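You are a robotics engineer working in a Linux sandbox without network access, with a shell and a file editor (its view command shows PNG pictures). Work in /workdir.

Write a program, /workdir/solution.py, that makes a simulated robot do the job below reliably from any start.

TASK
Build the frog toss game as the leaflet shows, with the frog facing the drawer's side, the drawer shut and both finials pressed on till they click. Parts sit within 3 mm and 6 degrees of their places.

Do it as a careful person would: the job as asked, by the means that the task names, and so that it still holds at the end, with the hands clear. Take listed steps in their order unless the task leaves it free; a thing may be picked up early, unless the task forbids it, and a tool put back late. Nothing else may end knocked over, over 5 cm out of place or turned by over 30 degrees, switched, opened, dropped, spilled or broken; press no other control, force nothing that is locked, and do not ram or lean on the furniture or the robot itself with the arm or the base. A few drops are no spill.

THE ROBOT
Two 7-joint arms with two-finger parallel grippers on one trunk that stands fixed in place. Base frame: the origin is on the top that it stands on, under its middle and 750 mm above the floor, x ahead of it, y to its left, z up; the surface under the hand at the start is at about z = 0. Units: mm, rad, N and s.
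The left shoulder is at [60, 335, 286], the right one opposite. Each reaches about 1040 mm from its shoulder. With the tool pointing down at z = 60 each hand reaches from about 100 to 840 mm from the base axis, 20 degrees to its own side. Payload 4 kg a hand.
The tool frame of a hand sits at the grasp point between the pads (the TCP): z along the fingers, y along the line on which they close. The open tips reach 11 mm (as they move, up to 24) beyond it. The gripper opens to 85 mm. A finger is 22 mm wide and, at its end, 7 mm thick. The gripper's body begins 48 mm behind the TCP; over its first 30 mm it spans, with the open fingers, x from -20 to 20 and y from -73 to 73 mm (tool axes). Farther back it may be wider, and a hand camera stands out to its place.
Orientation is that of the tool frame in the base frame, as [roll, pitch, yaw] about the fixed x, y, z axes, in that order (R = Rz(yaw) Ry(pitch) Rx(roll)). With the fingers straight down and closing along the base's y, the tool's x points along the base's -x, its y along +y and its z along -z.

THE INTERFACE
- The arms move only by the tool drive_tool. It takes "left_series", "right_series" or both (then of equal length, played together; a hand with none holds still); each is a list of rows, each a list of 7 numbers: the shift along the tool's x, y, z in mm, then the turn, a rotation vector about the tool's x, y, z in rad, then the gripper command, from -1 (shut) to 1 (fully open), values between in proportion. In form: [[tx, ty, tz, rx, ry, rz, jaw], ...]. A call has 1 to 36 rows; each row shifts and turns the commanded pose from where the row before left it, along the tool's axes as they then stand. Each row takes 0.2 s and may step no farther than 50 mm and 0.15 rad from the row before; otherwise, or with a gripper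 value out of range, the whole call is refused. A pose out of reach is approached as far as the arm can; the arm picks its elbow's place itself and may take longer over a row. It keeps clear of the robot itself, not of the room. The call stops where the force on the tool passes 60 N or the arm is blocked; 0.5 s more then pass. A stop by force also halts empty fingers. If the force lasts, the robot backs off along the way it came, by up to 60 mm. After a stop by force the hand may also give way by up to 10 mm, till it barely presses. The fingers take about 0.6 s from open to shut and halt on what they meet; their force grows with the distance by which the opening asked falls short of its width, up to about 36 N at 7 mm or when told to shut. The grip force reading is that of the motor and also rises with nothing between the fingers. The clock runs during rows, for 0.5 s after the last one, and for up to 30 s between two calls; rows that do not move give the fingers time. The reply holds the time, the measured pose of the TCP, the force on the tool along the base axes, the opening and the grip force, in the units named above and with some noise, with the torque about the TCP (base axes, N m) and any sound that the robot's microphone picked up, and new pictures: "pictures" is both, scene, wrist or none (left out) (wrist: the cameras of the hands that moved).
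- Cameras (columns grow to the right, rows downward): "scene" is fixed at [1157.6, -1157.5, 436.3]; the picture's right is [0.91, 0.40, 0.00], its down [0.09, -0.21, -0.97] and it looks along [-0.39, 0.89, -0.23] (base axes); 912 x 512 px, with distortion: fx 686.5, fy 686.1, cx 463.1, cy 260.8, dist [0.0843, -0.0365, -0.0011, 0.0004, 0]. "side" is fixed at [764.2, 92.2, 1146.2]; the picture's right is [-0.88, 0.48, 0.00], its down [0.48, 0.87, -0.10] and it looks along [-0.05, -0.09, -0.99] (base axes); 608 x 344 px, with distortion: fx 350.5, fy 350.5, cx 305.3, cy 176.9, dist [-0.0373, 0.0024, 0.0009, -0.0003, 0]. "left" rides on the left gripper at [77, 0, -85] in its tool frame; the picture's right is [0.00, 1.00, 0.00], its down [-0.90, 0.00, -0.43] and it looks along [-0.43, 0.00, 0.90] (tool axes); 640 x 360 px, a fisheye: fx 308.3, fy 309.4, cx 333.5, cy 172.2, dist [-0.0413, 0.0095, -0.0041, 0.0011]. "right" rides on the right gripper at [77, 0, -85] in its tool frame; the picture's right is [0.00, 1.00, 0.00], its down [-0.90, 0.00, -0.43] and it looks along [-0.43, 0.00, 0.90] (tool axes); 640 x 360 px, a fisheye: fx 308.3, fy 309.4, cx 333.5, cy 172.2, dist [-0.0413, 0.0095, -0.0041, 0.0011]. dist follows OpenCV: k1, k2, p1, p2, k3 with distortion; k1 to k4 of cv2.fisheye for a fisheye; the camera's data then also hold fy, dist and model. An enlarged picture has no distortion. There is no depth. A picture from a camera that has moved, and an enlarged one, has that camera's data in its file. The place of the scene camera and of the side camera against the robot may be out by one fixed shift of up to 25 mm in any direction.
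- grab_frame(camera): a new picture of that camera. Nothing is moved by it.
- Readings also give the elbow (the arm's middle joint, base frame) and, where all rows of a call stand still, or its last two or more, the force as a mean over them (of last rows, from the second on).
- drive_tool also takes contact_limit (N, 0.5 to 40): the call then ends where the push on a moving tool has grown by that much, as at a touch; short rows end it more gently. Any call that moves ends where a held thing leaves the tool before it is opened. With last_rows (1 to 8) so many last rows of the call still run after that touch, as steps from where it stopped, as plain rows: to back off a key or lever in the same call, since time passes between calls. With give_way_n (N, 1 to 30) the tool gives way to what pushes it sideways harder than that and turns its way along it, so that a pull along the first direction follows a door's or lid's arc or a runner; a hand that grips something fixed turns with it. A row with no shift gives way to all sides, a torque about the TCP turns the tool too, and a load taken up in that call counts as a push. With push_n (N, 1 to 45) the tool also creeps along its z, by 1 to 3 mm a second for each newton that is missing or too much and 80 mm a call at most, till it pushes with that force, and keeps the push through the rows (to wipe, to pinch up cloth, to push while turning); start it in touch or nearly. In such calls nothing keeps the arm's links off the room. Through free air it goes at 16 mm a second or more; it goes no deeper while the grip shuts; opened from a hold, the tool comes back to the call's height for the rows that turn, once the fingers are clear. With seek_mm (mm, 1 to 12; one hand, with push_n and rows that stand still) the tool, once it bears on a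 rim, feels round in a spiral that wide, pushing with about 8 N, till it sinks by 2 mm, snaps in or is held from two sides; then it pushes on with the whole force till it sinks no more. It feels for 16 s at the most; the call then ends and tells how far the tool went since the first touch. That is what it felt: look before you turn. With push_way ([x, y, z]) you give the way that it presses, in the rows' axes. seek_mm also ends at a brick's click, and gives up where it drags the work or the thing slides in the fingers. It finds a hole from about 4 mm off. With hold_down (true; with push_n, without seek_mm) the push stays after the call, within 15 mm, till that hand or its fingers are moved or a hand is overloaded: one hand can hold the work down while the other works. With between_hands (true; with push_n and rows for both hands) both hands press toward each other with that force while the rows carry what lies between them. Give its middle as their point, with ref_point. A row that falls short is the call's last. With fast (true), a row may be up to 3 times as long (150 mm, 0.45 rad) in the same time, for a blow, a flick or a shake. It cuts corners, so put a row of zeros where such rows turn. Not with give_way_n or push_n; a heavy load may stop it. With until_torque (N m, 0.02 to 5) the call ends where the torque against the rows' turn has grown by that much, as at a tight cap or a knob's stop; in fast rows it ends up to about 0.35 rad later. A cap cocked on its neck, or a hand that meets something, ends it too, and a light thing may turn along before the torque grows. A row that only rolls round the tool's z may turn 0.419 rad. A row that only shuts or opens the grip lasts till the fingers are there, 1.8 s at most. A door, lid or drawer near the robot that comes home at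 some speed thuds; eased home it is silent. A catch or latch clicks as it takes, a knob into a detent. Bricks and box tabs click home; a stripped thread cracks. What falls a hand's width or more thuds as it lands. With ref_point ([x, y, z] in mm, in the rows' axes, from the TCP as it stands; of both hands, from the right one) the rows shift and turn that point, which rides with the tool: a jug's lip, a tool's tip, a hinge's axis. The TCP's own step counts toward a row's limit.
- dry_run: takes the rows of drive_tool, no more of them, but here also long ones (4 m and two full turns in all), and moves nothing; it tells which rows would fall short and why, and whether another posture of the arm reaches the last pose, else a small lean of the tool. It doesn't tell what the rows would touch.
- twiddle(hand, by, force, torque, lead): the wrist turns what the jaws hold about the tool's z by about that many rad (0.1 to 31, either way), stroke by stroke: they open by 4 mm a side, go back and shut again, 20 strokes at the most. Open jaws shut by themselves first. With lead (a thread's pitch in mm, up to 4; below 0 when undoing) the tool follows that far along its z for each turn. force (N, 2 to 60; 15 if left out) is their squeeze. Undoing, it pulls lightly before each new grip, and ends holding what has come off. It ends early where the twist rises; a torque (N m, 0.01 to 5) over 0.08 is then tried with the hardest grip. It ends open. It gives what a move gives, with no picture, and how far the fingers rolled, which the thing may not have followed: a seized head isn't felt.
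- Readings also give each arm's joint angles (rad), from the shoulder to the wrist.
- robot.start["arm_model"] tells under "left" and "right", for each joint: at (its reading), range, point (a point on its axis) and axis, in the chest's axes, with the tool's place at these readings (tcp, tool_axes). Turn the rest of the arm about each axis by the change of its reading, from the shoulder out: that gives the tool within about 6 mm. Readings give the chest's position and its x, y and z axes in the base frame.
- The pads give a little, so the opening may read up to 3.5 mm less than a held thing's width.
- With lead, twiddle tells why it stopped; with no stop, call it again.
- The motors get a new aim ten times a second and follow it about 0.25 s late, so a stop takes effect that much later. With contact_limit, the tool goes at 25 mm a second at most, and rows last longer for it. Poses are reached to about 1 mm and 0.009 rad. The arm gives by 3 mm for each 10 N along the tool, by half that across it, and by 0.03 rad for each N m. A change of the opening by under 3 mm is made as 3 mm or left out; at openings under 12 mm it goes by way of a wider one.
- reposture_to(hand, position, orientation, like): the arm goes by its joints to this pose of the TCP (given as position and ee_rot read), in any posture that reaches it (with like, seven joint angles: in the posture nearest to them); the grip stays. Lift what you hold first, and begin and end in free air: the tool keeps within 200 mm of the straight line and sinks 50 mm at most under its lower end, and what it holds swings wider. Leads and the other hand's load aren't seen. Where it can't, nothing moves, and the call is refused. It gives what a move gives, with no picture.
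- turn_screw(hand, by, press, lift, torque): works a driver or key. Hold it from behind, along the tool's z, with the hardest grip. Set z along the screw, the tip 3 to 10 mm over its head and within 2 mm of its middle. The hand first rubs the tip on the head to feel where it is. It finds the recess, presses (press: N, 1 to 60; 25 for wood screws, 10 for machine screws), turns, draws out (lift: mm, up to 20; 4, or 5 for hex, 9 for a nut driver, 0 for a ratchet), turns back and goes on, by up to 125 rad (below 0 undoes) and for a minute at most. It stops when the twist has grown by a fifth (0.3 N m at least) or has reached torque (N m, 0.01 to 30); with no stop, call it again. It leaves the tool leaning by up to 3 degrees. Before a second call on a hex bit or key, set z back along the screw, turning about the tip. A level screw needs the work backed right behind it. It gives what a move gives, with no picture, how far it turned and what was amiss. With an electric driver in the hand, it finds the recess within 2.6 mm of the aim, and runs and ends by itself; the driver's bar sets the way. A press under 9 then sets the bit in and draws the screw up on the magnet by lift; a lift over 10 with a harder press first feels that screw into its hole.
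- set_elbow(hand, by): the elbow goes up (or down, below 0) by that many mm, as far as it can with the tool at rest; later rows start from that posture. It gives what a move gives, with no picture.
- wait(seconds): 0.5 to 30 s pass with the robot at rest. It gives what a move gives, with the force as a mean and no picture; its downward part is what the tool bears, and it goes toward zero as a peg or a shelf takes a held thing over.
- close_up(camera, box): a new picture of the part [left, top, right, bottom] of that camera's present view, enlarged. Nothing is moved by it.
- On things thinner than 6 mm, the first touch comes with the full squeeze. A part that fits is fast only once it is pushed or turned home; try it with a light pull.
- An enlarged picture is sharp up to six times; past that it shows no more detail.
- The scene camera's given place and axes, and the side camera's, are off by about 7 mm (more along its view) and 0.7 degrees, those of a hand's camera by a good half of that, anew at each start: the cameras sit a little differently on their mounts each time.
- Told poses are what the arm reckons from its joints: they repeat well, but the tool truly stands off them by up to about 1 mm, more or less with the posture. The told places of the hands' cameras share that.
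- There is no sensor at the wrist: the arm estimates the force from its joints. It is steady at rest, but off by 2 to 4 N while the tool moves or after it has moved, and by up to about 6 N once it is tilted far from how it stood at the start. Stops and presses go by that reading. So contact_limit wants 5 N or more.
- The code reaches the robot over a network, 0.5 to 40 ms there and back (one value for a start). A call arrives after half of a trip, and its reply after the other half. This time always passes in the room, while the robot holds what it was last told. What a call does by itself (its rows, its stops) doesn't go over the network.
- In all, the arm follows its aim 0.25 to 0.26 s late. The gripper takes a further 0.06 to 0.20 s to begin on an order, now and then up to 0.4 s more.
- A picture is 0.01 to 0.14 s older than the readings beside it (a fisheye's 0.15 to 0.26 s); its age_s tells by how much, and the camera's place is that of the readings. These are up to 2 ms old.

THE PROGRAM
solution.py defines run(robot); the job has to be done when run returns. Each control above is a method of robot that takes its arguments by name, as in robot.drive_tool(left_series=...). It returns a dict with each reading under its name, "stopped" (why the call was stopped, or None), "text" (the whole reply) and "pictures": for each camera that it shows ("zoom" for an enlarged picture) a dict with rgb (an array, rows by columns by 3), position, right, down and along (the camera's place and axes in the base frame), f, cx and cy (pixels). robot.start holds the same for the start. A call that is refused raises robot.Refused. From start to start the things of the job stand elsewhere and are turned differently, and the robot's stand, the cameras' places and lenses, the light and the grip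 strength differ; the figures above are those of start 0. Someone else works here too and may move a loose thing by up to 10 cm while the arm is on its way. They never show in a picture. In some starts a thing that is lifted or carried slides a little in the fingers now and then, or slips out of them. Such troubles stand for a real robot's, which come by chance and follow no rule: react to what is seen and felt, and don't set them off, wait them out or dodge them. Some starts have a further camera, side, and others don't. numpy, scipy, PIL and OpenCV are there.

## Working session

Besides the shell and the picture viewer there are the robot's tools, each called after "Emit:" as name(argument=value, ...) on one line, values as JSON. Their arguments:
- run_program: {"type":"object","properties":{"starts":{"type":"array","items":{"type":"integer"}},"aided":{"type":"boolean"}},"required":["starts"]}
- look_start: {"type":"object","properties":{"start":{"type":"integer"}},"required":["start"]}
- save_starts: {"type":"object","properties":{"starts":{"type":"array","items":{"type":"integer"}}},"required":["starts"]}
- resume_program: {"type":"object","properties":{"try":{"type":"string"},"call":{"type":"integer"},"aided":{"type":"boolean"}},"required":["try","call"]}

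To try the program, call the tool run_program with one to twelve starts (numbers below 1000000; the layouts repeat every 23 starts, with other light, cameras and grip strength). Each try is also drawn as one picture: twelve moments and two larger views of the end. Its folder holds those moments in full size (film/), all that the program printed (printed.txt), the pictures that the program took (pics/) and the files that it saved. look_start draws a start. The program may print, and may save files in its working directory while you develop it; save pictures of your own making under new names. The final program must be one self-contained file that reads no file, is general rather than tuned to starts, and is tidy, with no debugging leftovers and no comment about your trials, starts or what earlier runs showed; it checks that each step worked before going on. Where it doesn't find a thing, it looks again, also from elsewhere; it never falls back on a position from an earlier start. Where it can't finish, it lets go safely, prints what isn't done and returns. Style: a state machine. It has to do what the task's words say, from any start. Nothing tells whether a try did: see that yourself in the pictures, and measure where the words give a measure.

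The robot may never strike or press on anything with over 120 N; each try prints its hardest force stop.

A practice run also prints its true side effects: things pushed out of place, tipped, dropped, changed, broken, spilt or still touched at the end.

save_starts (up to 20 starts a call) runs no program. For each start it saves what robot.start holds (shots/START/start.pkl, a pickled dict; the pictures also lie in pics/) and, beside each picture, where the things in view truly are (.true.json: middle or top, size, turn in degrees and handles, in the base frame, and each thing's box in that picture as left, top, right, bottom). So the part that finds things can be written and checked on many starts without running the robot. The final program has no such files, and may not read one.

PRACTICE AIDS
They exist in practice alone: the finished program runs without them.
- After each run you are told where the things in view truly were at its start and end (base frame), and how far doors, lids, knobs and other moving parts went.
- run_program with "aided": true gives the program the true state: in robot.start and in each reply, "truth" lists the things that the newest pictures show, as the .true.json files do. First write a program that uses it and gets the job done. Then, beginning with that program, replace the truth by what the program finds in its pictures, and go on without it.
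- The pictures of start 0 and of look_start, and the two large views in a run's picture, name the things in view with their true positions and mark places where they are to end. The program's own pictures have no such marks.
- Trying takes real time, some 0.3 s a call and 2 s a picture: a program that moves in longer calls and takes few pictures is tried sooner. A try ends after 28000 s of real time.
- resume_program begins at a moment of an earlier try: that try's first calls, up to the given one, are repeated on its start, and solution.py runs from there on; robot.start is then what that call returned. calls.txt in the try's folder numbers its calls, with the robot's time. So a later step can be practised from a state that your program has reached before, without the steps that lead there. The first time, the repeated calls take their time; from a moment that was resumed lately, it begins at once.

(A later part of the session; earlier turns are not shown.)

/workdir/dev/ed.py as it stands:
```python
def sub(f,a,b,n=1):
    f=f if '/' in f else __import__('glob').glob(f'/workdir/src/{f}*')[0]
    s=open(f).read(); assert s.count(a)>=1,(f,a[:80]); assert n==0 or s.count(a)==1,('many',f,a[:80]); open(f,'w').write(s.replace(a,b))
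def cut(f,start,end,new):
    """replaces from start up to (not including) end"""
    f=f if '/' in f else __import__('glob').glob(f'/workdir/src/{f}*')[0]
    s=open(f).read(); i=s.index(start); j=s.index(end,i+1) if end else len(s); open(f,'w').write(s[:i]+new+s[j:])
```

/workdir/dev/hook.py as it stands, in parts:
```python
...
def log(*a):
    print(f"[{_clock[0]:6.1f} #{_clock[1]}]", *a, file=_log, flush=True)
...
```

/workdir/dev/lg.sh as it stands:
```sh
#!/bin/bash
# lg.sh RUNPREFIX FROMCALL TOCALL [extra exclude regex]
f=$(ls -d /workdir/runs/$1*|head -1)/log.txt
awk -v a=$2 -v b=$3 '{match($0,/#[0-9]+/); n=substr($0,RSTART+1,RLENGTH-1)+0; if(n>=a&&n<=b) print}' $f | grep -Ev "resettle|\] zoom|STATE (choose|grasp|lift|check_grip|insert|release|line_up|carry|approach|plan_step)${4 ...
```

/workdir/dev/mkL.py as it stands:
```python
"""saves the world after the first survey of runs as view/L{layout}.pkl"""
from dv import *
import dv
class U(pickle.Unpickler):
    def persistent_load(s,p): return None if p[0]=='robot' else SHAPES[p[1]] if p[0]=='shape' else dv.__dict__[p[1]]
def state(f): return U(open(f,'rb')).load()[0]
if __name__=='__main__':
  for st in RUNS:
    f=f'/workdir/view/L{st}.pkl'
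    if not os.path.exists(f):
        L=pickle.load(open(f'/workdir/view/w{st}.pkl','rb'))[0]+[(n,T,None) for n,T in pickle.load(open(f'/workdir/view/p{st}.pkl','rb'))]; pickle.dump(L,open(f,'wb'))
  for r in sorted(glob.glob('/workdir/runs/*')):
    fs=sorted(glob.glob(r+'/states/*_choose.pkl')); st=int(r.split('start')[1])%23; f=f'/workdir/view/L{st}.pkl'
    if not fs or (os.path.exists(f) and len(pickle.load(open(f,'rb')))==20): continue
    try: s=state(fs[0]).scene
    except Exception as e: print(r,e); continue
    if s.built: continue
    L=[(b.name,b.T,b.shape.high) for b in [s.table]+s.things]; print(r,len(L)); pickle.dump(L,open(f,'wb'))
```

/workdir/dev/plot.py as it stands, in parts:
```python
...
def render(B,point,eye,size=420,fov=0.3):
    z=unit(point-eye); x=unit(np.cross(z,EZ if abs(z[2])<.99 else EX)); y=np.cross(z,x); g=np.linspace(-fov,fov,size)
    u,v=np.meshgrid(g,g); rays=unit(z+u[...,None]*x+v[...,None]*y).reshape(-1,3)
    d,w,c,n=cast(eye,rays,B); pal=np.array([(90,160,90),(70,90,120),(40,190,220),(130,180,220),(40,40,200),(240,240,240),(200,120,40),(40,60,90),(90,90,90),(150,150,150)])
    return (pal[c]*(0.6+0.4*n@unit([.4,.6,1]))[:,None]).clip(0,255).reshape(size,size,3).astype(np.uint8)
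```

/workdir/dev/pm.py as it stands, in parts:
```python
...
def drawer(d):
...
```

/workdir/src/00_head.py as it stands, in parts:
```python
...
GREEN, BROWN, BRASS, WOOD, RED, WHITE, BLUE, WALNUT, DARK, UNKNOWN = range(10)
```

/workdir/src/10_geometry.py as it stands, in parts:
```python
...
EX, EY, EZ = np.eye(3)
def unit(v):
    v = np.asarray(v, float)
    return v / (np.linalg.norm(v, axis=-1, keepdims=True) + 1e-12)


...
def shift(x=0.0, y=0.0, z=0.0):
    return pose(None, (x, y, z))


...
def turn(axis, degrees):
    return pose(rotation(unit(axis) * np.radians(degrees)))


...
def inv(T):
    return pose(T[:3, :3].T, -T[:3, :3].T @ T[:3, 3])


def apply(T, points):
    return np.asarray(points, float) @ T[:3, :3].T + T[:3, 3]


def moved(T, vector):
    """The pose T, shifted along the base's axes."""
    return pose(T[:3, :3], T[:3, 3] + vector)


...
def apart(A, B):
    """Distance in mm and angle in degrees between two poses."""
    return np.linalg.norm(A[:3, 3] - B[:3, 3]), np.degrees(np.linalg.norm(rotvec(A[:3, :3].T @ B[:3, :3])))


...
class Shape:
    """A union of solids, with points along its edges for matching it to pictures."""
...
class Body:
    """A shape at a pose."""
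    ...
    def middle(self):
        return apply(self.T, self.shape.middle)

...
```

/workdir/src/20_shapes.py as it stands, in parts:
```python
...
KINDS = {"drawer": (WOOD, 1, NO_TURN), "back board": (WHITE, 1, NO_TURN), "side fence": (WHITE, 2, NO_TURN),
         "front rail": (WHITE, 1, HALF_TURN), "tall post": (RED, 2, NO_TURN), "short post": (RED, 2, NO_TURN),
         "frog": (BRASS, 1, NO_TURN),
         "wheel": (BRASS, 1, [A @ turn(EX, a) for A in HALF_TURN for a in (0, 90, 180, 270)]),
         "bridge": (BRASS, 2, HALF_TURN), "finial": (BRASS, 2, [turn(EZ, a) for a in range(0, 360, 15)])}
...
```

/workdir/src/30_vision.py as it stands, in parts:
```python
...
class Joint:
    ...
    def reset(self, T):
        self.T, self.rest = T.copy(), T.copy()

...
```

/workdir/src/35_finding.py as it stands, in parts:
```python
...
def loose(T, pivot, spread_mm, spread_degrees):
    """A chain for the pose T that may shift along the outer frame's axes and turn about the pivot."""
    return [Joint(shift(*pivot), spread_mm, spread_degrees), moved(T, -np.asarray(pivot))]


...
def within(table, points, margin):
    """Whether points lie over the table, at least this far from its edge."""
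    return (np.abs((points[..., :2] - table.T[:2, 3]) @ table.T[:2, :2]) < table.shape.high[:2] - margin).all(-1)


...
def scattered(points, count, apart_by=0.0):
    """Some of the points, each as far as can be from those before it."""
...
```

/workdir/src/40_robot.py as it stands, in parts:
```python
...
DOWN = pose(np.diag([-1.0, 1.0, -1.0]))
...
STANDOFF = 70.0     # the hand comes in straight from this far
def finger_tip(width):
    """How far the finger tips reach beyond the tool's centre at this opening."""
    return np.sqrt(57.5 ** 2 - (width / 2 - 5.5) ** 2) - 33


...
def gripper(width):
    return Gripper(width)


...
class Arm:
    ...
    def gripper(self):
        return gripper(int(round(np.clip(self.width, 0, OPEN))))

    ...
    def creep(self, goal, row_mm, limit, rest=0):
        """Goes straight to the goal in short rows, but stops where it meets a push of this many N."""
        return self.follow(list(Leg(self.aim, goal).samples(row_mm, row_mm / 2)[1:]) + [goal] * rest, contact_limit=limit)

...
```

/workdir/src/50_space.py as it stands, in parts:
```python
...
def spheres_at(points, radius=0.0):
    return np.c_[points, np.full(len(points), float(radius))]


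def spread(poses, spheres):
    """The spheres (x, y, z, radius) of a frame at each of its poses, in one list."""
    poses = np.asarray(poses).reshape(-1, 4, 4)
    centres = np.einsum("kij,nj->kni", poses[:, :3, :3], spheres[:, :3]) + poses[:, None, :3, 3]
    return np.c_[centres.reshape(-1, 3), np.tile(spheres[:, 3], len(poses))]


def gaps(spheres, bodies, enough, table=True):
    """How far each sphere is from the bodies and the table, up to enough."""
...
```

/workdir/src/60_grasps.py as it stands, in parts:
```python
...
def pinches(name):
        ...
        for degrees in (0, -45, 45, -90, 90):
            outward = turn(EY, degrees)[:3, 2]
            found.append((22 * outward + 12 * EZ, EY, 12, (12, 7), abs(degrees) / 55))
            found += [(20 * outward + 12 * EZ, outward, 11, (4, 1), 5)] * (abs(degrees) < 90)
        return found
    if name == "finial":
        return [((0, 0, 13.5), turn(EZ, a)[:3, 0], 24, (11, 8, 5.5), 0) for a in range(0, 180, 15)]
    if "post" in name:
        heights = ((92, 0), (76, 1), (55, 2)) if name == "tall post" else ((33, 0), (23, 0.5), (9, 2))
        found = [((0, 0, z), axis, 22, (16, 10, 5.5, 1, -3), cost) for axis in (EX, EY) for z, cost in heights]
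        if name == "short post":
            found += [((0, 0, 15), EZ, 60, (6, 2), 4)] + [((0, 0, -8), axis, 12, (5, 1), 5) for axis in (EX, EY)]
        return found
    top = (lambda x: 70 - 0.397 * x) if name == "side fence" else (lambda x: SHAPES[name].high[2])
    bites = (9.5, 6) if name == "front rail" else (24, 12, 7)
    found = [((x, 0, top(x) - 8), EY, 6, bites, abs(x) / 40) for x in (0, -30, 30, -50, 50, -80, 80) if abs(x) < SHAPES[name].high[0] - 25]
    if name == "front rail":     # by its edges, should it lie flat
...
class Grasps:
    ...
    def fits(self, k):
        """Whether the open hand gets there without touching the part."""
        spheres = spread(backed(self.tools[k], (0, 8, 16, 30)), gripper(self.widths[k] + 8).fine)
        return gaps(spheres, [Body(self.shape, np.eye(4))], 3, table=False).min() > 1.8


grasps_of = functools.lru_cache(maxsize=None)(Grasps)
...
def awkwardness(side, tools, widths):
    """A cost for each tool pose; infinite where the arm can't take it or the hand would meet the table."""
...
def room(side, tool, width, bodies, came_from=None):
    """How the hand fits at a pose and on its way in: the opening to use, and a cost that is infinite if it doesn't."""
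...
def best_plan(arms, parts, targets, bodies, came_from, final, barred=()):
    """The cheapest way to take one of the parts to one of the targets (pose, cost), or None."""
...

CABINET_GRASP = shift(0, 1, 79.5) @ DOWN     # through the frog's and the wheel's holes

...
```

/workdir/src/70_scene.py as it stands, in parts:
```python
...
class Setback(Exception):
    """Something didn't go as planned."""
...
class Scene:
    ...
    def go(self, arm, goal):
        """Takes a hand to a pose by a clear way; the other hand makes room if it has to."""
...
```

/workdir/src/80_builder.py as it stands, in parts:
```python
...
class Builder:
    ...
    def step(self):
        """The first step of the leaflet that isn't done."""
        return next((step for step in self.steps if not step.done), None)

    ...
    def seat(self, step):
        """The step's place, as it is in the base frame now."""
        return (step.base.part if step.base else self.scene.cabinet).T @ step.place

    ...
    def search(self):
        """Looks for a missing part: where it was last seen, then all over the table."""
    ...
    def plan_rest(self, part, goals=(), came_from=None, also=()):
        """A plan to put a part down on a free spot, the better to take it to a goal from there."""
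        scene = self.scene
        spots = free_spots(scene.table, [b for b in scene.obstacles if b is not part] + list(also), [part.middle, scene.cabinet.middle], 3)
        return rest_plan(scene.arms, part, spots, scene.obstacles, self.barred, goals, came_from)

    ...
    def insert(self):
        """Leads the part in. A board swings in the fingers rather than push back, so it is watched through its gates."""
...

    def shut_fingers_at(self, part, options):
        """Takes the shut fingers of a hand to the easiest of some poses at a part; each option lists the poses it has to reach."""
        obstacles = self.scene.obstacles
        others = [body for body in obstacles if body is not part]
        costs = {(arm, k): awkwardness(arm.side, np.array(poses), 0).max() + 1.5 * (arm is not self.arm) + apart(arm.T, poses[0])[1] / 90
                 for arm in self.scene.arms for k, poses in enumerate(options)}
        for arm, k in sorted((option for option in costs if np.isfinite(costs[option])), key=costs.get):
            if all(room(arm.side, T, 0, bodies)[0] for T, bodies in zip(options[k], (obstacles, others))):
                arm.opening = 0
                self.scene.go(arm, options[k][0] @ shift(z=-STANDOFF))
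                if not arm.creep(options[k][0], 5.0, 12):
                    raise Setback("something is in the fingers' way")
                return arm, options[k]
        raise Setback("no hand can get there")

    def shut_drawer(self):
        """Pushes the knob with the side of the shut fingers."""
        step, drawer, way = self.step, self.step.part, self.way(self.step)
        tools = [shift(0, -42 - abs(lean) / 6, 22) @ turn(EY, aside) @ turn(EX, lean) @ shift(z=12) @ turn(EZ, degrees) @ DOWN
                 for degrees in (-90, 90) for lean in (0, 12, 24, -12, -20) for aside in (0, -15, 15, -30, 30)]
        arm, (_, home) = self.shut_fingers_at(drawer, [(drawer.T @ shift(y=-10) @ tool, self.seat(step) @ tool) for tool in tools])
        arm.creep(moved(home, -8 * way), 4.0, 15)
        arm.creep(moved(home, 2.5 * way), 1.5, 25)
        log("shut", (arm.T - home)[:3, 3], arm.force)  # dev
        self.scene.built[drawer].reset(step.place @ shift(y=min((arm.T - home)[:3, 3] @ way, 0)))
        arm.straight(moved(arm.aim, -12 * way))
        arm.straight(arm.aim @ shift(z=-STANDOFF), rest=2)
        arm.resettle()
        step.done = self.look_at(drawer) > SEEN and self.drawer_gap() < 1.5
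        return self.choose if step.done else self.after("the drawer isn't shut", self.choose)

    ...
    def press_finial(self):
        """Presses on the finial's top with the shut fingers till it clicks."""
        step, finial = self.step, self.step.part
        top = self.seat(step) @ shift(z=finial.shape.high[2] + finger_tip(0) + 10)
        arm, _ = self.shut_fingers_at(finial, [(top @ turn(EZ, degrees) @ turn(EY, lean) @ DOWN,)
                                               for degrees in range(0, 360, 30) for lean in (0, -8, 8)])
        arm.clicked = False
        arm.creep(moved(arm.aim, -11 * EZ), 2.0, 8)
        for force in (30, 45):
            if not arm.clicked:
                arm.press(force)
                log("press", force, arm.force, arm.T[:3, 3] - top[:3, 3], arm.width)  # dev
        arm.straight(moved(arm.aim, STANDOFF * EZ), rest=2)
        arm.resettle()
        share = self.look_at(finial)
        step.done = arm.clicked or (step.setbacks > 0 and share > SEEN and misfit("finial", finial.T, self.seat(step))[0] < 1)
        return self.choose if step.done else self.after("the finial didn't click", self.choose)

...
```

```bash
cd /workdir; W=170 dev/lg.sh 027_start32 458 530 "watch|grip|line up|entry|entered|inserted|short |standoff|grasp T|TEXT" | head -30; cd dev; python3 - <<'E'
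from mkL import *
from plot import *
b=state('/workdir/runs/027_start32/states/0485_choose.pkl'); s=b.scene
print([(p.name,p.middle.round()) for p in s.loose], [(l.middle,len(l.points)) for l in s.lumps])
P=[p for p in s.loose if p.name=='tall post'][0]
im=np.hstack([render(s.obstacles+[s.table],P.middle,P.middle+np.array(e),500,0.35) for e in ((1,1,450.),(-250,250,300.))])
cv2.imwrite('/workdir/view/a.png',im)
E
```

```text
[648.6 #458] identify [465. 195. 32.] 3 tall post 8 0.88 [520.54 197.81 11.22] head -85.7 tilt 89.7
[648.6 #458] plan ('left', 'tall post', ([0, 0, 92]), (22), 38, 38, 'lean', 10, 10) 1.03 921 1
[684.9 #485] check tall post 2 0.94 [0.16 0.11 0.04] [0.46 0.38]
[684.9 #485] plan None inf 192 0
[684.9 #485] plan None inf 6133 0
[684.9 #485] plan None inf 6133 0
[684.9 #485] SETBACK no grasp was found
[684.9 #485] STATE survey tall post
[718.1 #494] confirm back board [0.8 0.11] 0.73
[718.1 #494] confirm side fence [0.68 0.16] 0.8
[718.1 #494] confirm side fence [0.77 0.18] 0.74
[718.1 #494] confirm front rail [0.85 1.11] 0.8
[718.1 #494] confirm finial [3.25 1.48] 0.77
[718.1 #494] confirm finial [0.82 0.85] 0.84
[718.1 #494] confirm tall post [0.78 2.14] 0.85
[718.1 #494] lumps [(4, ([420., 250., 22.]), 448), (4, ([450., 188., 68.]), 57)]
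[731.9 #504] plan None inf 177 0
[731.9 #504] plan None inf 5407 0
[731.9 #504] plan None inf 5407 0
[731.9 #504] SETBACK no grasp was found
[731.9 #504] STATE survey tall post
[768.2 #513] confirm back board [1.1 0.25] 0.73
[768.2 #513] confirm side fence [0.88 0.12] 0.78
[768.2 #513] confirm side fence [0.55 0.24] 0.75
[768.2 #513] confirm front rail [0.91 0.44] 0.81
[768.2 #513] confirm finial [3.04 1.6] 0.78
[768.2 #513] confirm finial [1.01 1.49] 0.83
[768.2 #513] confirm tall post [0.38 0.73] 0.82
[768.2 #513] lumps []
[768.2 #513] plan None inf 156 0
[('back board', array([641., 479.,  61.])), ('side fence', array([654., 349.,  58.])), ('side fence', array([662., 390.,  59.])), ('front rail', array([635., 438.,  23.])), ('short post', array([540., 357.,  39.])), ('short post', array([467., 207.,  31.])), ('finial', array([ 614., -306.,   21.])), ('finial', array([ 540., -500.,   13.])), ('tall post', array([469., 194.,  11.]))] []
```

View /workdir/view/a.png

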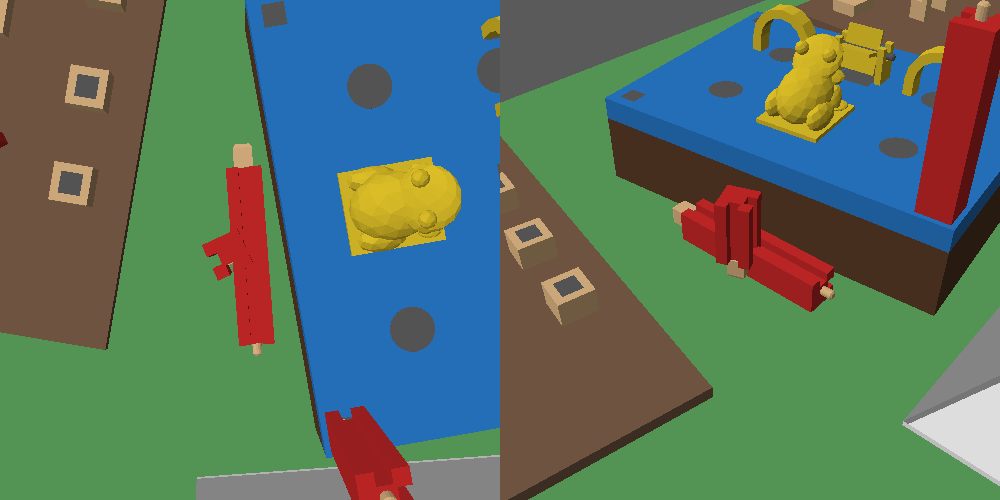

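```bash
cd /workdir; for r in runs/02[3-7]_*; do awk -v r=$(basename $r) '/STATE lift/{t=substr($0,2,6)+0; n++} /STATE (carry|put_down|line_up|insert|lift)/{st=$0; sub(/.*STATE /,"",st)} /slipped out/{u=substr($0,2,6)+0; printf "%s lift#%d %.1fs after lift, in %s\n", r, n, u-t, st}' $r/log.txt; done; grep -h "confirm short" runs/027_start32/log.txt | head -8; cat dev/slides.py | head -20
```

```text
023_start21 lift#15 80.2s after lift, in line_up finial
023_start21 lift#16 45.7s after lift, in line_up finial
023_start21 lift#18 88.6s after lift, in line_up finial
023_start22 lift#15 129.4s after lift, in line_up finial
023_start23 lift#0 131.5s after lift, in 
023_start23 lift#11 17.5s after lift, in lift front rail
026_start28 lift#0 185.9s after lift, in 
027_start26 lift#4 9.5s after lift, in carry bridge
027_start26 lift#6 8.6s after lift, in lift bridge
027_start26 lift#7 10.8s after lift, in put_down bridge
027_start26 lift#12 10.0s after lift, in carry short post
027_start29 lift#5 8.2s after lift, in carry bridge
027_start32 lift#7 13.5s after lift, in put_down bridge
027_start32 lift#10 7.1s after lift, in carry tall post
027_start40 lift#16 6.0s after lift, in carry finial
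027_start41 lift#16 5.9s after lift, in lift front rail
027_start43 lift#7 11.5s after lift, in carry tall post
[ 718.1 #494] confirm short post [1.52 1.1 ] 0.88
[ 718.1 #494] confirm short post [2.39 2.32] 0.33
[ 768.2 #513] confirm short post [1.38 1.26] 0.88
[ 768.2 #513] confirm short post [0.72 1.7 ] 0.79
[ 808.8 #522] confirm short post [1.6  1.45] 0.89
[ 808.8 #522] confirm short post [1.51 1.71] 0.8
[ 849.1 #531] confirm short post [1.94 1.5 ] 0.89
[ 849.1 #531] confirm short post [1.4  1.62] 0.78
import re,glob,sys,numpy as np
for f in sorted(sum([glob.glob(f'/workdir/runs/{p}*/log.txt') for p in sys.argv[1:]],[])):
    out=[];prev=None;st=''
    for l in open(f):
        if 'STATE' in l:
            s=l.split('STATE')[1].split()[0]
            if s=='grasp': prev=np.zeros(6); n=0
            if s in('lift','carry','insert','back_off','put_down','shift_cabinet'): st=s
        if 'STOP' in l and 'left the tool' in l: out.append(f'DROP@{st}')
        m=re.search(r'\] grip (\D+) \d.*\[([^\]]*)\] \[([^\]]*)\] w',l)
        if m and prev is not None:
            v=np.array((m[2]+' '+m[3]).split(),float); d=v-prev; prev=v
            if np.linalg.norm(d[:3])>3.5 or np.linalg.norm(d[3:])>5 and m[1]!='finial': out.append(f'{m[1]}@{st} {np.linalg.norm(d[:3]):.0f}mm/{np.linalg.norm(d[3:]):.0f}')
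    if out: print(f.split('/')[-2],'; '.join(out))
```

```bash
cd /workdir; python3 - <<'E'
import re,glob,collections,numpy as np
D=collections.defaultdict(list)
for f in glob.glob('runs/02[5-7]*/log.txt'):
    for l in open(f):
        m=re.search(r'\] (confirm|look again|check|standoff) (\D+?) (?:\[.*\] ([\d.]+)$|(?:[12] )?([\d.]+) )',l)
        if m: D[m[1],m[2]].append(float(m[3] or m[4]))
for k in sorted(D): print(k,len(D[k]),np.percentile(D[k],[0,5,25,50]).round(2))
E
grep -h "\] inspect" runs/02[67]*/log.txt | cut -c1-170 | head -8; cat src/50_space.py | sed -n '1,100p'
```

```text
('check', 'back board') 21 [0.67 0.74 0.83 0.84]
('check', 'bridge') 46 [0.68 0.7  0.73 0.76]
('check', 'drawer') 48 [0.68 0.74 0.79 0.84]
('check', 'finial') 63 [0.69 0.74 0.79 0.83]
('check', 'frog') 23 [0.67 0.71 0.73 0.76]
('check', 'front rail') 21 [0.69 0.71 0.77 0.86]
('check', 'short post') 44 [0.82 0.89 0.93 0.95]
('check', 'side fence') 41 [0.74 0.78 0.84 0.87]
('check', 'tall post') 45 [0.79 0.9  0.92 0.93]
('check', 'wheel') 23 [0.79 0.85 0.87 0.89]
('confirm', 'back board') 60 [0.58 0.59 0.72 0.74]
('confirm', 'bridge') 30 [0.74 0.74 0.75 0.76]
('confirm', 'drawer') 27 [0.67 0.69 0.72 0.76]
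('confirm', 'finial') 72 [0.57 0.66 0.71 0.76]
('confirm', 'frog') 13 [0.74 0.75 0.76 0.76]
('confirm', 'front rail') 60 [0.75 0.79 0.81 0.83]
('confirm', 'short post') 51 [0.33 0.76 0.8  0.87]
('confirm', 'side fence') 120 [0.56 0.58 0.75 0.8 ]
('confirm', 'tall post') 88 [0.72 0.77 0.82 0.85]
('confirm', 'wheel') 39 [0.78 0.81 0.83 0.84]
('look again', 'bridge') 17 [0.03 0.04 0.3  0.86]
('look again', 'finial') 11 [0.09 0.11 0.52 0.91]
('look again', 'frog') 3 [0.75 0.76 0.78 0.8 ]
('look again', 'front rail') 1 [0.94 0.94 0.94 0.94]
('look again', 'short post') 6 [0.83 0.84 0.86 0.87]
('look again', 'side fence') 3 [0.76 0.77 0.79 0.82]
('look again', 'tall post') 1 [0.75 0.75 0.75 0.75]
('standoff', 'back board') 21 [0.74 0.87 0.96 0.97]
('standoff', 'bridge') 65 [0.03 0.86 0.9  0.93]
('standoff', 'cabinet') 29 [0.07 0.14 0.87 0.87]
('standoff', 'drawer') 24 [0.76 0.78 0.82 0.83]
('standoff', 'finial') 52 [0.03 0.88 0.92 0.93]
('standoff', 'frog') 26 [0.81 0.82 0.86 0.88]
('standoff', 'front rail') 22 [0.94 0.94 0.96 0.96]
('standoff', 'short post') 51 [0.88 0.92 0.95 0.96]
('standoff', 'side fence') 45 [0.71 0.89 0.97 0.97]
('standoff', 'tall post') 48 [0.89 0.9  0.94 0.96]
('standoff', 'wheel') 23 [0.91 0.91 0.93 0.94]
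[ 882.9 #635] inspect 4 [0.75 0.85 0.82 0.77 0.74 0.74 0.86 0.81 0.9  0.89 0.69 0.84 0.92 0.91 0.92 0.84] [1.24 0.36]
[ 816.5 #609] inspect 4 [0.8  0.9  0.85 0.86 0.79 0.69 0.86 0.87 0.95 0.88 0.91 0.89 0.89 0.88 0.85 0.87] [0.98 0.29]
[ 972.9 #687] inspect 4 [0.7  0.89 0.81 0.86 0.63 0.59 0.79 0.85 0.9  0.93 0.89 0.87 0.81 0.82 0.87 0.84] [1.1  0.24]
[ 763.9 #567] inspect 4 [0.8  0.88 0.76 0.87 0.71 0.64 0.87 0.81 0.93 0.93 0.83 0.91 0.83 0.68 0.87 0.93] [1.24 0.75]
[ 858.3 #628] inspect 4 [0.71 0.78 0.83 0.88 0.69 0.66 0.82 0.84 0.88 0.91 0.79 0.87 0.84 0.79 0.88 0.79] [0.78 0.27]
[ 907.1 #656] inspect 4 [0.84 0.86 0.78 0.84 0.76 0.64 0.85 0.76 0.91 0.9  0.82 0.84 0.81 0.65 0.89 0.88] [0.89 0.36]
[ 888.9 #631] inspect 4 [0.74 0.86 0.82 0.88 0.59 0.62 0.84 0.76 0.89 0.92 0.85 0.88 0.83 0.76 0.91 0.94] [1.12 0.38]
[ 827.3 #611] inspect 4 [0.74 0.88 0.76 0.78 0.65 0.59 0.76 0.8  0.88 0.85 0.85 0.89 0.87 0.74 0.8  0.85] [0.67 0.2 ]


# --------------------------------------------------------------------------------------
# Free space: clear ways for a hand, and places from which its camera sees a thing
# --------------------------------------------------------------------------------------

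def spheres_at(points, radius=0.0):
    return np.c_[points, np.full(len(points), float(radius))]


def spread(poses, spheres):
    """The spheres (x, y, z, radius) of a frame at each of its poses, in one list."""
    poses = np.asarray(poses).reshape(-1, 4, 4)
    centres = np.einsum("kij,nj->kni", poses[:, :3, :3], spheres[:, :3]) + poses[:, None, :3, 3]
    return np.c_[centres.reshape(-1, 3), np.tile(spheres[:, 3], len(poses))]


def gaps(spheres, bodies, enough, table=True):
    """How far each sphere is from the bodies and the table, up to enough."""
    centres, radii = spheres[:, :3], spheres[:, 3]
    result = np.minimum(centres[:, 2] - radii, enough) if table else np.full(len(spheres), float(enough))
    for body in bodies:
        local, shape = apply(inv(body.T), centres), body.shape
        near = np.flatnonzero(np.maximum(shape.low - local, local - shape.high).max(1) < radii + enough)
        if len(near):
            distance = shape.clearance(local[near], radii[near].max() + enough)
            result[near] = np.minimum(result[near], distance - radii[near])
    return result


def limb_spheres(side, elbow, T):
    """Spheres along the forearm and the upper arm. The forearm gets more room, as it swings wider with the elbow."""
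    return np.vstack([spheres_at(np.linspace(wrist_of(T), elbow, 6).reshape(-1, 3), 60),
                      spheres_at(np.linspace(elbow, np.broadcast_to(shoulder_of(side), elbow.shape), 11)[1:-1].reshape(-1, 3), 26)])


class Space:
    """What one arm has to keep clear of: the table, the things on it and the other arm.
    The sag is by how much its load may slide down in the fingers on the way."""

    def __init__(self, arm, other, bodies, sag=0.0):
        self.arm = arm
        self.bodies = [b for b in bodies if b is not arm.load]
        self.other_hand = [Body(other.gripper.shape, other.T)] + ([other.load] if other.load else [])
        self.other_limb = limb_spheres(other.side, other.elbow, other.T)
        self.spheres = arm.gripper.coarse
        if arm.load:
            grips = [moved(arm.grip, -mm * arm.T[2, :3]) for mm in {0.0, sag}]
            self.spheres = np.vstack([self.spheres, spread(grips, cover(arm.load.shape.solids, 14, 0))])
        self.least = np.minimum((-0.12, 150, 20, 30), self.leeway(arm.aim[None]) - (0.02, 4, 2, 2))

    def leeway(self, poses):
        """The margin of the joints, and the gaps from arm to arm, from arm to things and to the other hand."""
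        _, elbows, slack = posture(self.arm.side, poses)
        spheres, limb = spread(poses, self.spheres), limb_spheres(self.arm.side, elbows, poses)
        large = np.vstack([spheres[spheres[:, 3] > 30], limb])
        return np.array([slack.min(), np.linalg.norm(large[:, None, :3] - self.other_limb[None, :, :3], axis=-1).min(),
                         gaps(limb, self.bodies, 25).min(), gaps(np.vstack([spheres, limb]), self.other_hand, 35, table=False).min()])

    def clear(self, poses, margins):
        """Whether the hand and its load keep these margins at these poses, and the arm can take them."""
        poses = np.asarray(poses).reshape(-1, 4, 4)
        joints, _, slack = posture(self.arm.side, poses)
        if slack.min() < self.least[0] or np.abs(np.diff(joints[:, 4:], axis=0)).max(initial=0) > 1.0:
            return False
        wanted = np.repeat(np.broadcast_to(margins, len(poses)), len(self.spheres))
        return (gaps(spread(poses, self.spheres), self.bodies, wanted.max() + 1) >= wanted).all() and (self.leeway(poses) > self.least).all()

    def elbow_room(self, poses):
        """Through how many of the poses the arm gets before its elbow sinks too near to something."""
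        side = self.arm.side
        for count, (T, elbow) in enumerate(zip(poses, self.arm.elbows(poses))):
            sunk, raised = (gaps(limb_spheres(side, place, T), self.bodies, 50).min() for place in (elbow, posture(side, T, 0)[1]))
            if sunk < raised - 4:
                return count
        return len(poses)

    def raised(self, T, height):
        """The pose at another height, as far nearer to the shoulder or farther from it as the arm needs."""
        T = moved(T, (height - T[2, 3]) * EZ)
        line = wrist_of(T) - shoulder_of(self.arm.side)
        level = np.hypot(line[0], line[1])
        nearest = 50 + np.sqrt(max(FOREARM ** 2 - (UPPER_ARM - line[2]) ** 2, 0))
        farthest = np.sqrt(max(705 ** 2 - line[2] ** 2, 1)) - 0.5 * max(line[2] - 330, 0)
        return moved(T, (np.clip(level, nearest, farthest) - level) * unit(line * [1, 1, 0]))

    def leg(self, A, B):
        """The straight leg from A to B that keeps the wrist within its range."""
        roll = posture(self.arm.side, np.array([A, B]))[0][:, 6]
        short = Leg(A, B)
        steps = posture(self.arm.side, short.samples(60, 30))[0][:, 6]
        wraps = round((np.unwrap(steps)[-1] - roll[1]) / (2 * np.pi))
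        return Leg(A, B, -self.arm.side * wraps) if wraps else short

    def route(self, goal, margins=(22,)):
        """The legs of a clear way to the goal that keeps the first of these margins that can be kept, or None."""
        start = self.arm.aim
        level = max(start[2, 3], goal[2, 3])
        ways = [[]]
        for height in level + np.array([0, 45, 90, 140, 200, 260]):
```

```bash
cd /workdir; python3 - <<'E'
import sys; sys.path.insert(0,'dev')
from ed import *
sub('60','''heights = ((92, 0), (76, 1), (55, 2)) if''','''heights = ((92, 0), (76, 1), (55, 2), (103, 3), (34, 4), (12, 5)) if''')
sub('60','''CABINET_GRASP = ''','''def easiest_touch(arms, part, options, bodies):
    """For the shut fingers: an arm, and the easiest of some lists of poses that lead up to a part and then push it. Or None."""
    others = [body for body in bodies if body is not part]
    costs = {(arm, k): awkwardness(arm.side, np.array(poses), 0).max() + np.dot(apart(arm.T, poses[0]), (1 / 250, 1 / 90))
             for arm in arms for k, poses in enumerate(options)}
    for arm, k in sorted((option for option in costs if np.isfinite(costs[option])), key=costs.get):
        if all(room(arm.side, T, 0, others if n else bodies)[0] for n, T in enumerate(options[k])):
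            return arm, options[k]
    return None


def nudges(part, bodies, table):
    """Straight pushes that slide a part to where it has more room, the best first: each one's way, and lists of tool poses."""
    points, found = apply(part.T, scattered(part.shape.marks, 60)), []
    centre, level = points.mean(0), max(points[:, 2].min(), 0)
    walls = [Body(Shape(solids, 1e3), body.T) for body in bodies if body is not part
             for solids in [[s for s in body.shape.solids if apply(body.T, s.points)[:, 2].max() > level + 3]] if solids]
    for degrees in range(0, 360, 15):
        way, lengths = turn(EZ, degrees)[:3, 0], np.arange(0, 221, 10)
        free = np.array([gaps(spheres_at(points + length * way), walls, 55, table=False).min() for length in lengths])
        slides = np.cumprod((free > min(free[0], 2) - 1) & within(table, centre + lengths[:, None] * way, 70))
        gain = slides * (free - free[0]) - lengths / 10 - 100 * (lengths < 30)
        behind = -((points - centre) @ way)[np.linalg.norm(np.cross(points - centre, way)[:, 2:], axis=1) < 14].min(initial=0)
        if slides[gain.argmax()] and gain.max() > -10:
            found.append((gain.max(), lengths[gain.argmax()] * way, np.r_[(centre - (behind + 24) * way)[:2], level + 3.5], degrees))
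    for _, slide, tip, degrees in sorted(found, key=lambda push: -push[0]):
        tools = [shift(*tip) @ turn(EZ, degrees + about) @ turn(EY, lean) @ DOWN @ shift(z=-finger_tip(0) - abs(lean) / 5)
                 for about in (0, 90, 180, 270) for lean in (0, -15, 15, -30, 30)]
        yield slide, [[moved(tool, share * (slide + 15 * unit(slide))) for share in np.linspace(0, 1, 6)] for tool in tools]


CABINET_GRASP = ''')
cut('80','''    def shut_fingers_at(self''','''    def shut_drawer''','''    def shut_fingers_at(self, touch):
        """Takes the shut fingers of an arm to the first of some poses."""
        if not touch:
            raise Setback("no hand can get there")
        arm, (first, *_) = touch
        arm.opening = 0
        self.scene.go(arm, first @ shift(z=-STANDOFF))
        if not arm.creep(first, 5.0, 12):
            raise Setback("something is in the fingers' way")
        return touch

''')
sub('80','''        step, drawer, way = self.step, self.step.part, self.way(self.step)
''','''        scene, step, drawer, way = self.scene, self.step, self.step.part, self.way(self.step)
''')
sub('80','''        arm, (_, home) = self.shut_fingers_at(drawer, [(drawer.T @ shift(y=-10) @ tool, self.seat(step) @ tool) for tool in tools])
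''','''        pushes = [(drawer.T @ shift(y=-10) @ tool, self.seat(step) @ tool) for tool in tools]
        arm, (_, home) = self.shut_fingers_at(easiest_touch(scene.arms, drawer, pushes, scene.obstacles))
''')
sub('80','''        self.scene.built[drawer].reset(''','''        scene.built[drawer].reset(''')
sub('80','''        step, finial = self.step, self.step.part
''','''        scene, step, finial = self.scene, self.step, self.step.part
''')
sub('80','''        arm, _ = self.shut_fingers_at(finial, [(top @ turn(EZ, degrees) @ turn(EY, lean) @ DOWN,)
                                               for degrees in range(0, 360, 30) for lean in (0, -8, 8)])
''','''        tools = [[top @ turn(EZ, degrees) @ turn(EY, lean) @ DOWN] for degrees in range(0, 360, 30) for lean in (0, -8, 8)]
        arm, _ = self.shut_fingers_at(easiest_touch(scene.arms, finial, tools, scene.obstacles))
''')
E
cd dev; cat > t16.py <<'E'
from mkL import *
from plot import *
b=state('/workdir/runs/027_start32/states/0504_choose.pkl'); s=b.scene
print([(p.name,p.middle.round()) for p in s.loose], [(l.middle,len(l.points)) for l in s.lumps])
P=[p for p in s.loose if p.name=='tall post'][0]; s.lumps=[]
goals,cf=b.goals()
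t=time.time(); print(best_plan(s.arms,[P],[(g,0) for g in goals],s.obstacles,cf,True), b.plan_rest(P,goals,cf), time.time()-t)
N=min([p for p in s.loose if p is not P],key=lambda p:np.linalg.norm(p.middle-P.middle))
t=time.time(); print(b.plan_rest(N),time.time()-t)
t=time.time()
for slide,opts in nudges(P,s.obstacles,s.table):
    r=easiest_touch(s.arms,P,opts,s.obstacles); print(slide,r and (r[0].name,r[1][0][:3,3]),time.time()-t)
s.loose.remove(N)
t=time.time(); print(best_plan(s.arms,[P],[(g,0) for g in goals],s.obstacles,cf,True), b.plan_rest(P,goals,cf), time.time()-t)
E
python3 t16.py 2>&1 | cut -c1-200
```

```text
[('back board', array([642., 479.,  62.])), ('side fence', array([655., 349.,  58.])), ('side fence', array([662., 391.,  58.])), ('front rail', array([635., 438.,  23.])), ('short post', array([540.,
   LOG plan None inf 176 0
   LOG plan None inf 8952 0
   LOG plan None inf 8952 0
None None 16.50332021713257
   LOG plan None inf 0 0
   LOG plan ('left', 'short post', array([ 0,  0, 23]), np.int64(22), 38, 38, 'lean', 0, 0) 23.78 11611 6
   LOG plan ('left', 'short post', array([ 0,  0, 33]), np.int64(22), 38, 38, 'lean', 30, 60) 9.4 728 3
<dv.Plan object at 0x7f3c418b1450> 4.156845808029175
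[-40.   0.   0.] None 0.645075798034668
[-28.98   7.76   0.  ] None 0.8473145961761475
[28.98  7.76  0.  ] ('left', array([379.58, 184.71,  29.69])) 1.0290708541870117
[60.62 35.    0.  ] None 1.2122302055358887
[-25.98  15.     0.  ] None 1.4502427577972412
[-28.98  -7.76   0.  ] ('left', array([556.9 , 216.58,  27.74])) 1.5537097454071045
   LOG plan None inf 176 0
   LOG plan None inf 8952 0
   LOG plan None inf 8952 0
None None 14.288346767425537
```

```bash
cd /workdir; python3 - <<'E'
import sys; sys.path.insert(0,'dev')
from ed import *
cut('60','def nudges(','CABINET_GRASP = ','''def nudges(part, bodies, table):
    """Straight pushes that slide a part to where it has more room, the best first: each one's way, and lists of tool poses."""
    points, found = apply(part.T, scattered(part.shape.marks, 60)), []
    centre, level, lengths = part.middle, max(points[:, 2].min(), 0), np.arange(0, 221, 10)
    walls = [(Body(Shape([solid], 1e3), body.T), apply(body.T, solid.points)[:, 2].max() - level) for body in bodies if body is not part
             for solid in body.shape.solids if np.linalg.norm(apply(body.T, solid.middle) - centre) < solid.radius + 330]
    for degrees in range(0, 360, 10):
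        way = turn(EZ, degrees)[:3, 0]
        slid = spheres_at((points + lengths[:, None, None] * way).reshape(-1, 3))
        near = np.array([gaps(slid, [wall], 50, table=False).reshape(len(lengths), -1).min(1) for wall, height in walls if height > 3])
        cramped = np.maximum(np.array([min(height + 10, 50) for _, height in walls if height > 3])[:, None] - near, 0).max(0)
        slides = np.cumprod((near > np.minimum(near[:, :1], 2) - 1).all(0) & within(table, centre + lengths[:, None] * way, 60))
        gain = np.where(slides * (lengths >= 30), cramped[0] - cramped - lengths / 30, -99)
        if gain.max() > -3:
            found.append((gain.max(), lengths[gain.argmax()] * way, degrees))
    for _, slide, degrees in sorted(found, key=lambda push: -push[0]):
        way = unit(slide)
        behind = -((points - centre) @ way)[np.abs(np.cross(points - centre, way)[:, 2]) < 14].min(initial=0)
        tools = [shift(*(centre - (behind + gap) * way)[:2], level + 3.5) @ turn(EZ, degrees + about) @ turn(EY, lean) @ DOWN
                 @ shift(z=-finger_tip(0) - abs(lean) / 5) for gap in (14, 24) for about in (0, 90, 180, 270) for lean in (0, -15, 15, -30, 30)]
        yield slide, [[moved(tool, share * (slide + 8 * way)) for share in np.linspace(0, 1, 6)] for tool in tools]


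''')
E
grep -n "class Solid" -A16 src/10_geometry.py | grep -n "self\." ; cd dev; cat > t16.py <<'E'
from mkL import *
from plot import *
b=state('/workdir/runs/027_start32/states/0504_choose.pkl'); s=b.scene
P=[p for p in s.loose if p.name=='tall post'][0]; s.lumps=[]
goals,cf=b.goals()
t=time.time()
for slide,opts in nudges(P,s.obstacles,s.table):
    r=easiest_touch(s.arms,P,opts,s.obstacles); print(slide,r and (r[0].name,r[1][0][:3,3]),time.time()-t)
    if r:
        T=P.T; P.T=moved(T,slide); print(b.plan_rest(P,goals,cf)); P.T=T; break
E
python3 t16.py 2>&1 | cut -c1-200
```

```text
5:82-        self.points, self.colour = np.asarray(points, float), colour
6:83-        hull = ConvexHull(self.points)
9:86-        self.normals, self.offsets = hull.equations[first, :3], -hull.equations[first, 3]
13:90-        self.edges = np.array(edges)
14:91-        bend = (self.normals[self.edges[:, 2]] * self.normals[self.edges[:, 3]]).sum(1)
15:92-        self.sharp = bend < (0.55 if smooth else 0.85)
16:93-        self.low, self.high = self.points.min(0), self.points.max(0)
17:94-        self.middle = (self.low + self.high) / 2
[69.28 40.    0.  ] None 0.9010622501373291
[-37.59  13.68   0.  ] None 1.3439068794250488
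[-25.98  15.     0.  ] None 1.8421659469604492
[-22.98  19.28   0.  ] None 2.3310906887054443
[103.37  37.62   0.  ] None 2.6932671070098877
[-49.24   8.68   0.  ] None 3.0815043449401855
[22.98 19.28  0.  ] None 3.5547406673431396
[19.28 22.98  0.  ] None 4.035913944244385
[-60.   0.   0.] None 4.3666627407073975
[167.42  29.52   0.  ] None 4.720906972885132
[-29.54  -5.21   0.  ] ('left', array([557.54, 216.82,  29.81])) 4.858112335205078
   LOG plan None inf 9146 0
   LOG plan None inf 9146 0
None
```

```bash
cd /workdir/dev; cat > t16.py <<'E'
from mkL import *
from plot import *
b=state('/workdir/runs/027_start32/states/0504_choose.pkl'); s=b.scene
P=[p for p in s.loose if p.name=='tall post'][0]; s.lumps=[]
N=min([p for p in s.loose if p is not P],key=lambda p:np.linalg.norm(p.middle-P.middle)); s.loose.remove(N)
print(apply(inv(s.cabinet.T)@P.T,[(0,0,0),(0,0,110)]))
goals,cf=b.goals()
t=time.time()
for slide,opts in nudges(P,s.obstacles,s.table):
    r=easiest_touch(s.arms,P,opts,s.obstacles); print(slide,r and (r[0].name,r[1][0][:3,3]),time.time()-t)
    if not r:
        print('   ',[ (round(float(awkwardness(1,np.array(o),0).max()),1), round(float(gaps(spread(o[0],gripper(0).fine),s.obstacles,9).min()),1)) for o in opts[:20:5]])
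    if r:
        T=P.T; P.T=moved(T,slide); print(b.plan_rest(P,goals,cf)); P.T=T; break
E
python3 t16.py 2>&1 | cut -c1-200; sed -n '/^class Gripper/,/^def wrist_of/p' ../src/40_robot.py | head -60
```

```text
[[ 41.4  112.09  11.32]
 [-68.01 123.41  12.24]]
[-25.   43.3   0. ] None 0.8992664813995361
    [(0.0, -8.5), (0.0, -15.3), (0.7, -8.5), (2.5, -15.3)]
[-32.14  38.3    0.  ] None 1.3743946552276611
    [(0.0, -8.5), (0.0, -8.5), (1.0, -8.5), (1.5, -8.5)]
[-6.95 39.39  0.  ] None 1.781503677368164
    [(0.0, -8.5), (0.0, -16.0), (0.0, -8.5), (inf, -16.0)]
[ 0. 40.  0.] None 2.189497470855713
    [(0.0, -8.5), (0.0, -9.4), (0.0, -8.5), (inf, -9.4)]
[-13.68  37.59   0.  ] None 2.6231582164764404
    [(0.0, -8.5), (0.0, -14.6), (0.3, -8.5), (inf, -14.6)]
[-164.54   95.      0.  ] None 2.91987681388855
    [(1.1, -15.8), (1.1, -8.5), (2.4, -15.8), (2.8, -8.5)]
[ 6.95 39.39  0.  ] None 3.324554204940796
    [(0.1, -8.5), (0.0, -8.5), (0.0, -8.5), (inf, -8.5)]
[25.  43.3  0. ] None 3.7688708305358887
    [(0.8, -11.6), (0.0, -8.5), (0.0, -11.6), (2.3, -8.5)]
[13.68 37.59  0.  ] None 4.18113112449646
    [(0.4, -8.5), (0.0, -8.5), (0.0, -8.5), (inf, -8.5)]
[-38.3   32.14   0.  ] None 4.653648138046265
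    [(0.0, -12.3), (0.0, -8.5), (1.4, -12.3), (1.1, -8.5)]
[32.14 38.3   0.  ] None 5.107073068618774
    [(1.1, -16.4), (0.0, -8.6), (0.0, -16.4), (1.4, -8.5)]
[53.62 45.    0.  ] None 5.522312879562378
    [(1.4, -10.8), (0.0, -9.1), (0.0, -10.8), (1.0, -8.5)]
[69.28 40.    0.  ] None 5.90412163734436
    [(2.1, -11.5), (0.1, -11.6), (0.1, -11.5), (0.7, -11.7)]
[-46.98  17.1    0.  ] None 6.327419996261597
    [(0.0, -15.3), (0.0, -8.5), (inf, -15.3), (0.3, -8.5)]
[103.37  37.62   0.  ] None 6.6892619132995605
    [(3.3, -12.6), (0.2, -11.5), (0.2, -12.1), (0.4, -11.5)]
[-49.24   8.68   0.  ] None 7.0532965660095215
    [(0.0, -8.5), (0.0, -8.5), (inf, -8.5), (0.0, -8.5)]
[-60.   0.   0.] None 7.375194787979126
    [(0.0, -8.5), (0.0, -8.5), (inf, -8.5), (0.0, -8.5)]
[167.42  29.52   0.  ] None 7.716864109039307
    [(inf, -11.6), (0.3, -11.6), (0.3, -11.6), (0.3, -11.6)]
[-29.54  -5.21   0.  ] ('left', array([557.54, 216.82,  29.81])) 7.859564542770386
   LOG plan None inf 9146 0
   LOG plan None inf 9146 0
None
class Gripper:
    """The hand's shape at one opening, with fine and coarse sets of spheres that cover it."""

    def __init__(self, width):
        inner, tip, knuckle = width / 2, finger_tip(width), -66 - 23 * width / OPEN

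        def link(side, half_x, *joints):
            return Solid(np.vstack([corners(half_x, span(side, y - r, y + r), (z - r, z + r))
                                    for y, z, r in joints]), DARK)

        pads, links = [], []
        for s in SIDES:
            pads += [box(11, span(s, inner, inner + 7), (tip - 37.5, tip), DARK),
                     box(7.5, span(s, inner + 7, inner + 13.5), (tip - 42, tip - 6.5), DARK)]
            follower, coupler = (inner + 7.5, tip - 43.5, 5), (inner + 25.5, tip - 50, 5.5)
            links += [link(s, 14, follower, coupler), link(s, 14, coupler, (61, knuckle, 6)),
                      link(s, 14, (61, knuckle, 6), (30, -88, 6)), link(s, 19.5, follower, (13.2, -81, 5))]
        body = [Solid(np.vstack([corners(16, 20, (-52, -48)), corners(20, 43, (-101, -84))]), DARK),
                box((-56, -30), 13, (-122, -84), DARK), lathe([(38, -145), (38, -101)], DARK, sides=10),
                box((-46, 70), 46, (-162, -144), DARK), lathe([(48, -HAND - 45), (48, -162)], WHITE, sides=10)]
        camera = [box((64, 100), 14, (-116, -82), DARK), box((30, 80), 14, (-144, -105), DARK)]
        self.shape, self.seen_from_own_camera = Shape(pads + links + body + camera, 1e3), Shape(pads + links, 1e3)
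        self.fine = np.vstack([cover(pads, 4, 0), cover(links, 7, 2), cover(body[:4] + camera, 14, 5), wrist_spheres()])
        self.coarse = np.vstack([cover(pads + links, 24, 0), cover(body[:4] + camera, 30, 3), wrist_spheres()])


def cover(solids, spacing, radius):
    """Spheres (x, y, z, radius) along the edges of some solids."""
    points = [np.linspace(s.points[a], s.points[b], int(np.linalg.norm(s.points[a] - s.points[b]) / spacing) + 2)
              for s in solids for a, b in s.edges[:, :2]]
    points = np.vstack(points)
    points = points[np.unique(np.rint(points / (0.6 * spacing)), axis=0, return_index=True)[1]]
    return spheres_at(points, radius)


def wrist_spheres():
    return np.array([(0, 0, z, 56.0) for z in (-195, -235, -275, -HAND)])


@functools.lru_cache(maxsize=None)
def gripper(width):
    return Gripper(width)


def shoulder_of(side):
    return np.array([60.0, 330.0 * side, 286.0])


def wrist_of(T):
```

```bash
cd /workdir; python3 - <<'E'
import sys; sys.path.insert(0,'dev')
from ed import *
cut('60','def nudges(','CABINET_GRASP = ','''def can_take(arms, part, T, bodies):
    """Whether a hand has ample room to take the part if it lies at T."""
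    grasps = grasps_of(part.name)
    for arm in arms:
        costs = awkwardness(arm.side, T @ grasps.tools, grasps.widths)
        easiest = [k for k in np.argsort(costs)[:min(np.isfinite(costs).sum(), 400)] if grasps.fits(k)]
        for k in {(*grasps.points[k], grasps.widths[k]): k for k in easiest[::-1]}.values():
            if room(arm.side, T @ grasps.tools[k], grasps.widths[k], bodies)[1] < 1:
                return True
    return False


def drag_plan(arms, part, bodies, table):
    """How a fingertip on the part's top slides it to where it can be taken: an arm and its poses. Or None."""
    others, points = [body for body in bodies if body is not part], apply(part.T, part.shape.marks)
    top = points[points[:, 2] > points[:, 2].max() - 3]
    top = np.vstack([top, [np.r_[part.middle[:2], top[0, 2]]] * int(part.name in ("tall post", "short post") or KINDS[part.name][0] == WHITE) or np.zeros((0, 3))])
    return None


''')
E
sed -n '/^class Shape/,/^class Body/p' src/10_geometry.py; sed -n '/^class Body/,/^def /p' src/10_geometry.py
```

```text
class Shape:
    """A union of solids, with points along its edges for matching it to pictures."""

    def __init__(self, solids, spacing=1.2):
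        self.solids = solids
        self.vertices = np.vstack([s.points for s in solids])
        self.low, self.high = self.vertices.min(0), self.vertices.max(0)
        self.middle = (self.low + self.high) / 2
        self.radius = np.linalg.norm(self.vertices - self.middle, axis=1).max()
        self.middles = np.array([s.middle for s in solids])
        self.radii = np.array([s.radius for s in solids])
        starts = np.cumsum([0] + [len(s.points) for s in solids])
        ends = np.vstack([s.edges[:, :2] + k for s, k in zip(solids, starts)])
        faces = np.vstack([s.normals[s.edges[:, 2:]] for s in solids])
        sharp = np.concatenate([s.sharp for s in solids])
        length = np.linalg.norm(self.vertices[ends[:, 1]] - self.vertices[ends[:, 0]], axis=1)
        count = np.maximum(np.rint(length / spacing), np.where(sharp & (length > 5), 3, 1)).astype(int)
        edge = np.repeat(np.arange(len(ends)), count)
        self.share = np.concatenate([(np.arange(n) + 0.5) / n for n in count])[:, None]
        self.ends, self.faces, self.sharp = ends[edge], faces[edge], sharp[edge]
        a, b = self.vertices[self.ends[:, 0]], self.vertices[self.ends[:, 1]]
        self.marks, self.tangents = a + (b - a) * self.share, unit(b - a)

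    def clearance(self, points, reach=25.0):
        """Distance of points from the shape (a lower bound, negative inside), up to reach."""
        result = np.full(len(points), float(reach))
        low, high = points.min(0) - reach, points.max(0) + reach
        for s in self.solids:
            if (s.low > high).any() or (s.high < low).any():
                continue
            near = np.flatnonzero(((points > s.low - reach) & (points < s.high + reach)).all(1))
            if len(near):
                result[near] = np.minimum(result[near], (points[near] @ s.normals.T - s.offsets).max(1))
        return result

    def grid(self, spacing, margin=0.0):
        axes = [np.linspace(a - margin, b + margin, max(2, int((b - a + 2 * margin) / spacing) + 1))
                for a, b in zip(self.low, self.high)]
        return np.stack(np.meshgrid(*axes, indexing="ij"), -1).reshape(-1, 3)


class Body:
class Body:
    """A shape at a pose."""

    def __init__(self, shape, T, name=""):
        self.shape, self.T, self.name = shape, T, name
        self.rests = []     # the ways up in which it has been put down

    @property
    def middle(self):
        return apply(self.T, self.shape.middle)

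    @property
    def vertices(self):
        return apply(self.T, self.shape.vertices)


def cast(origin, rays, bodies):
```

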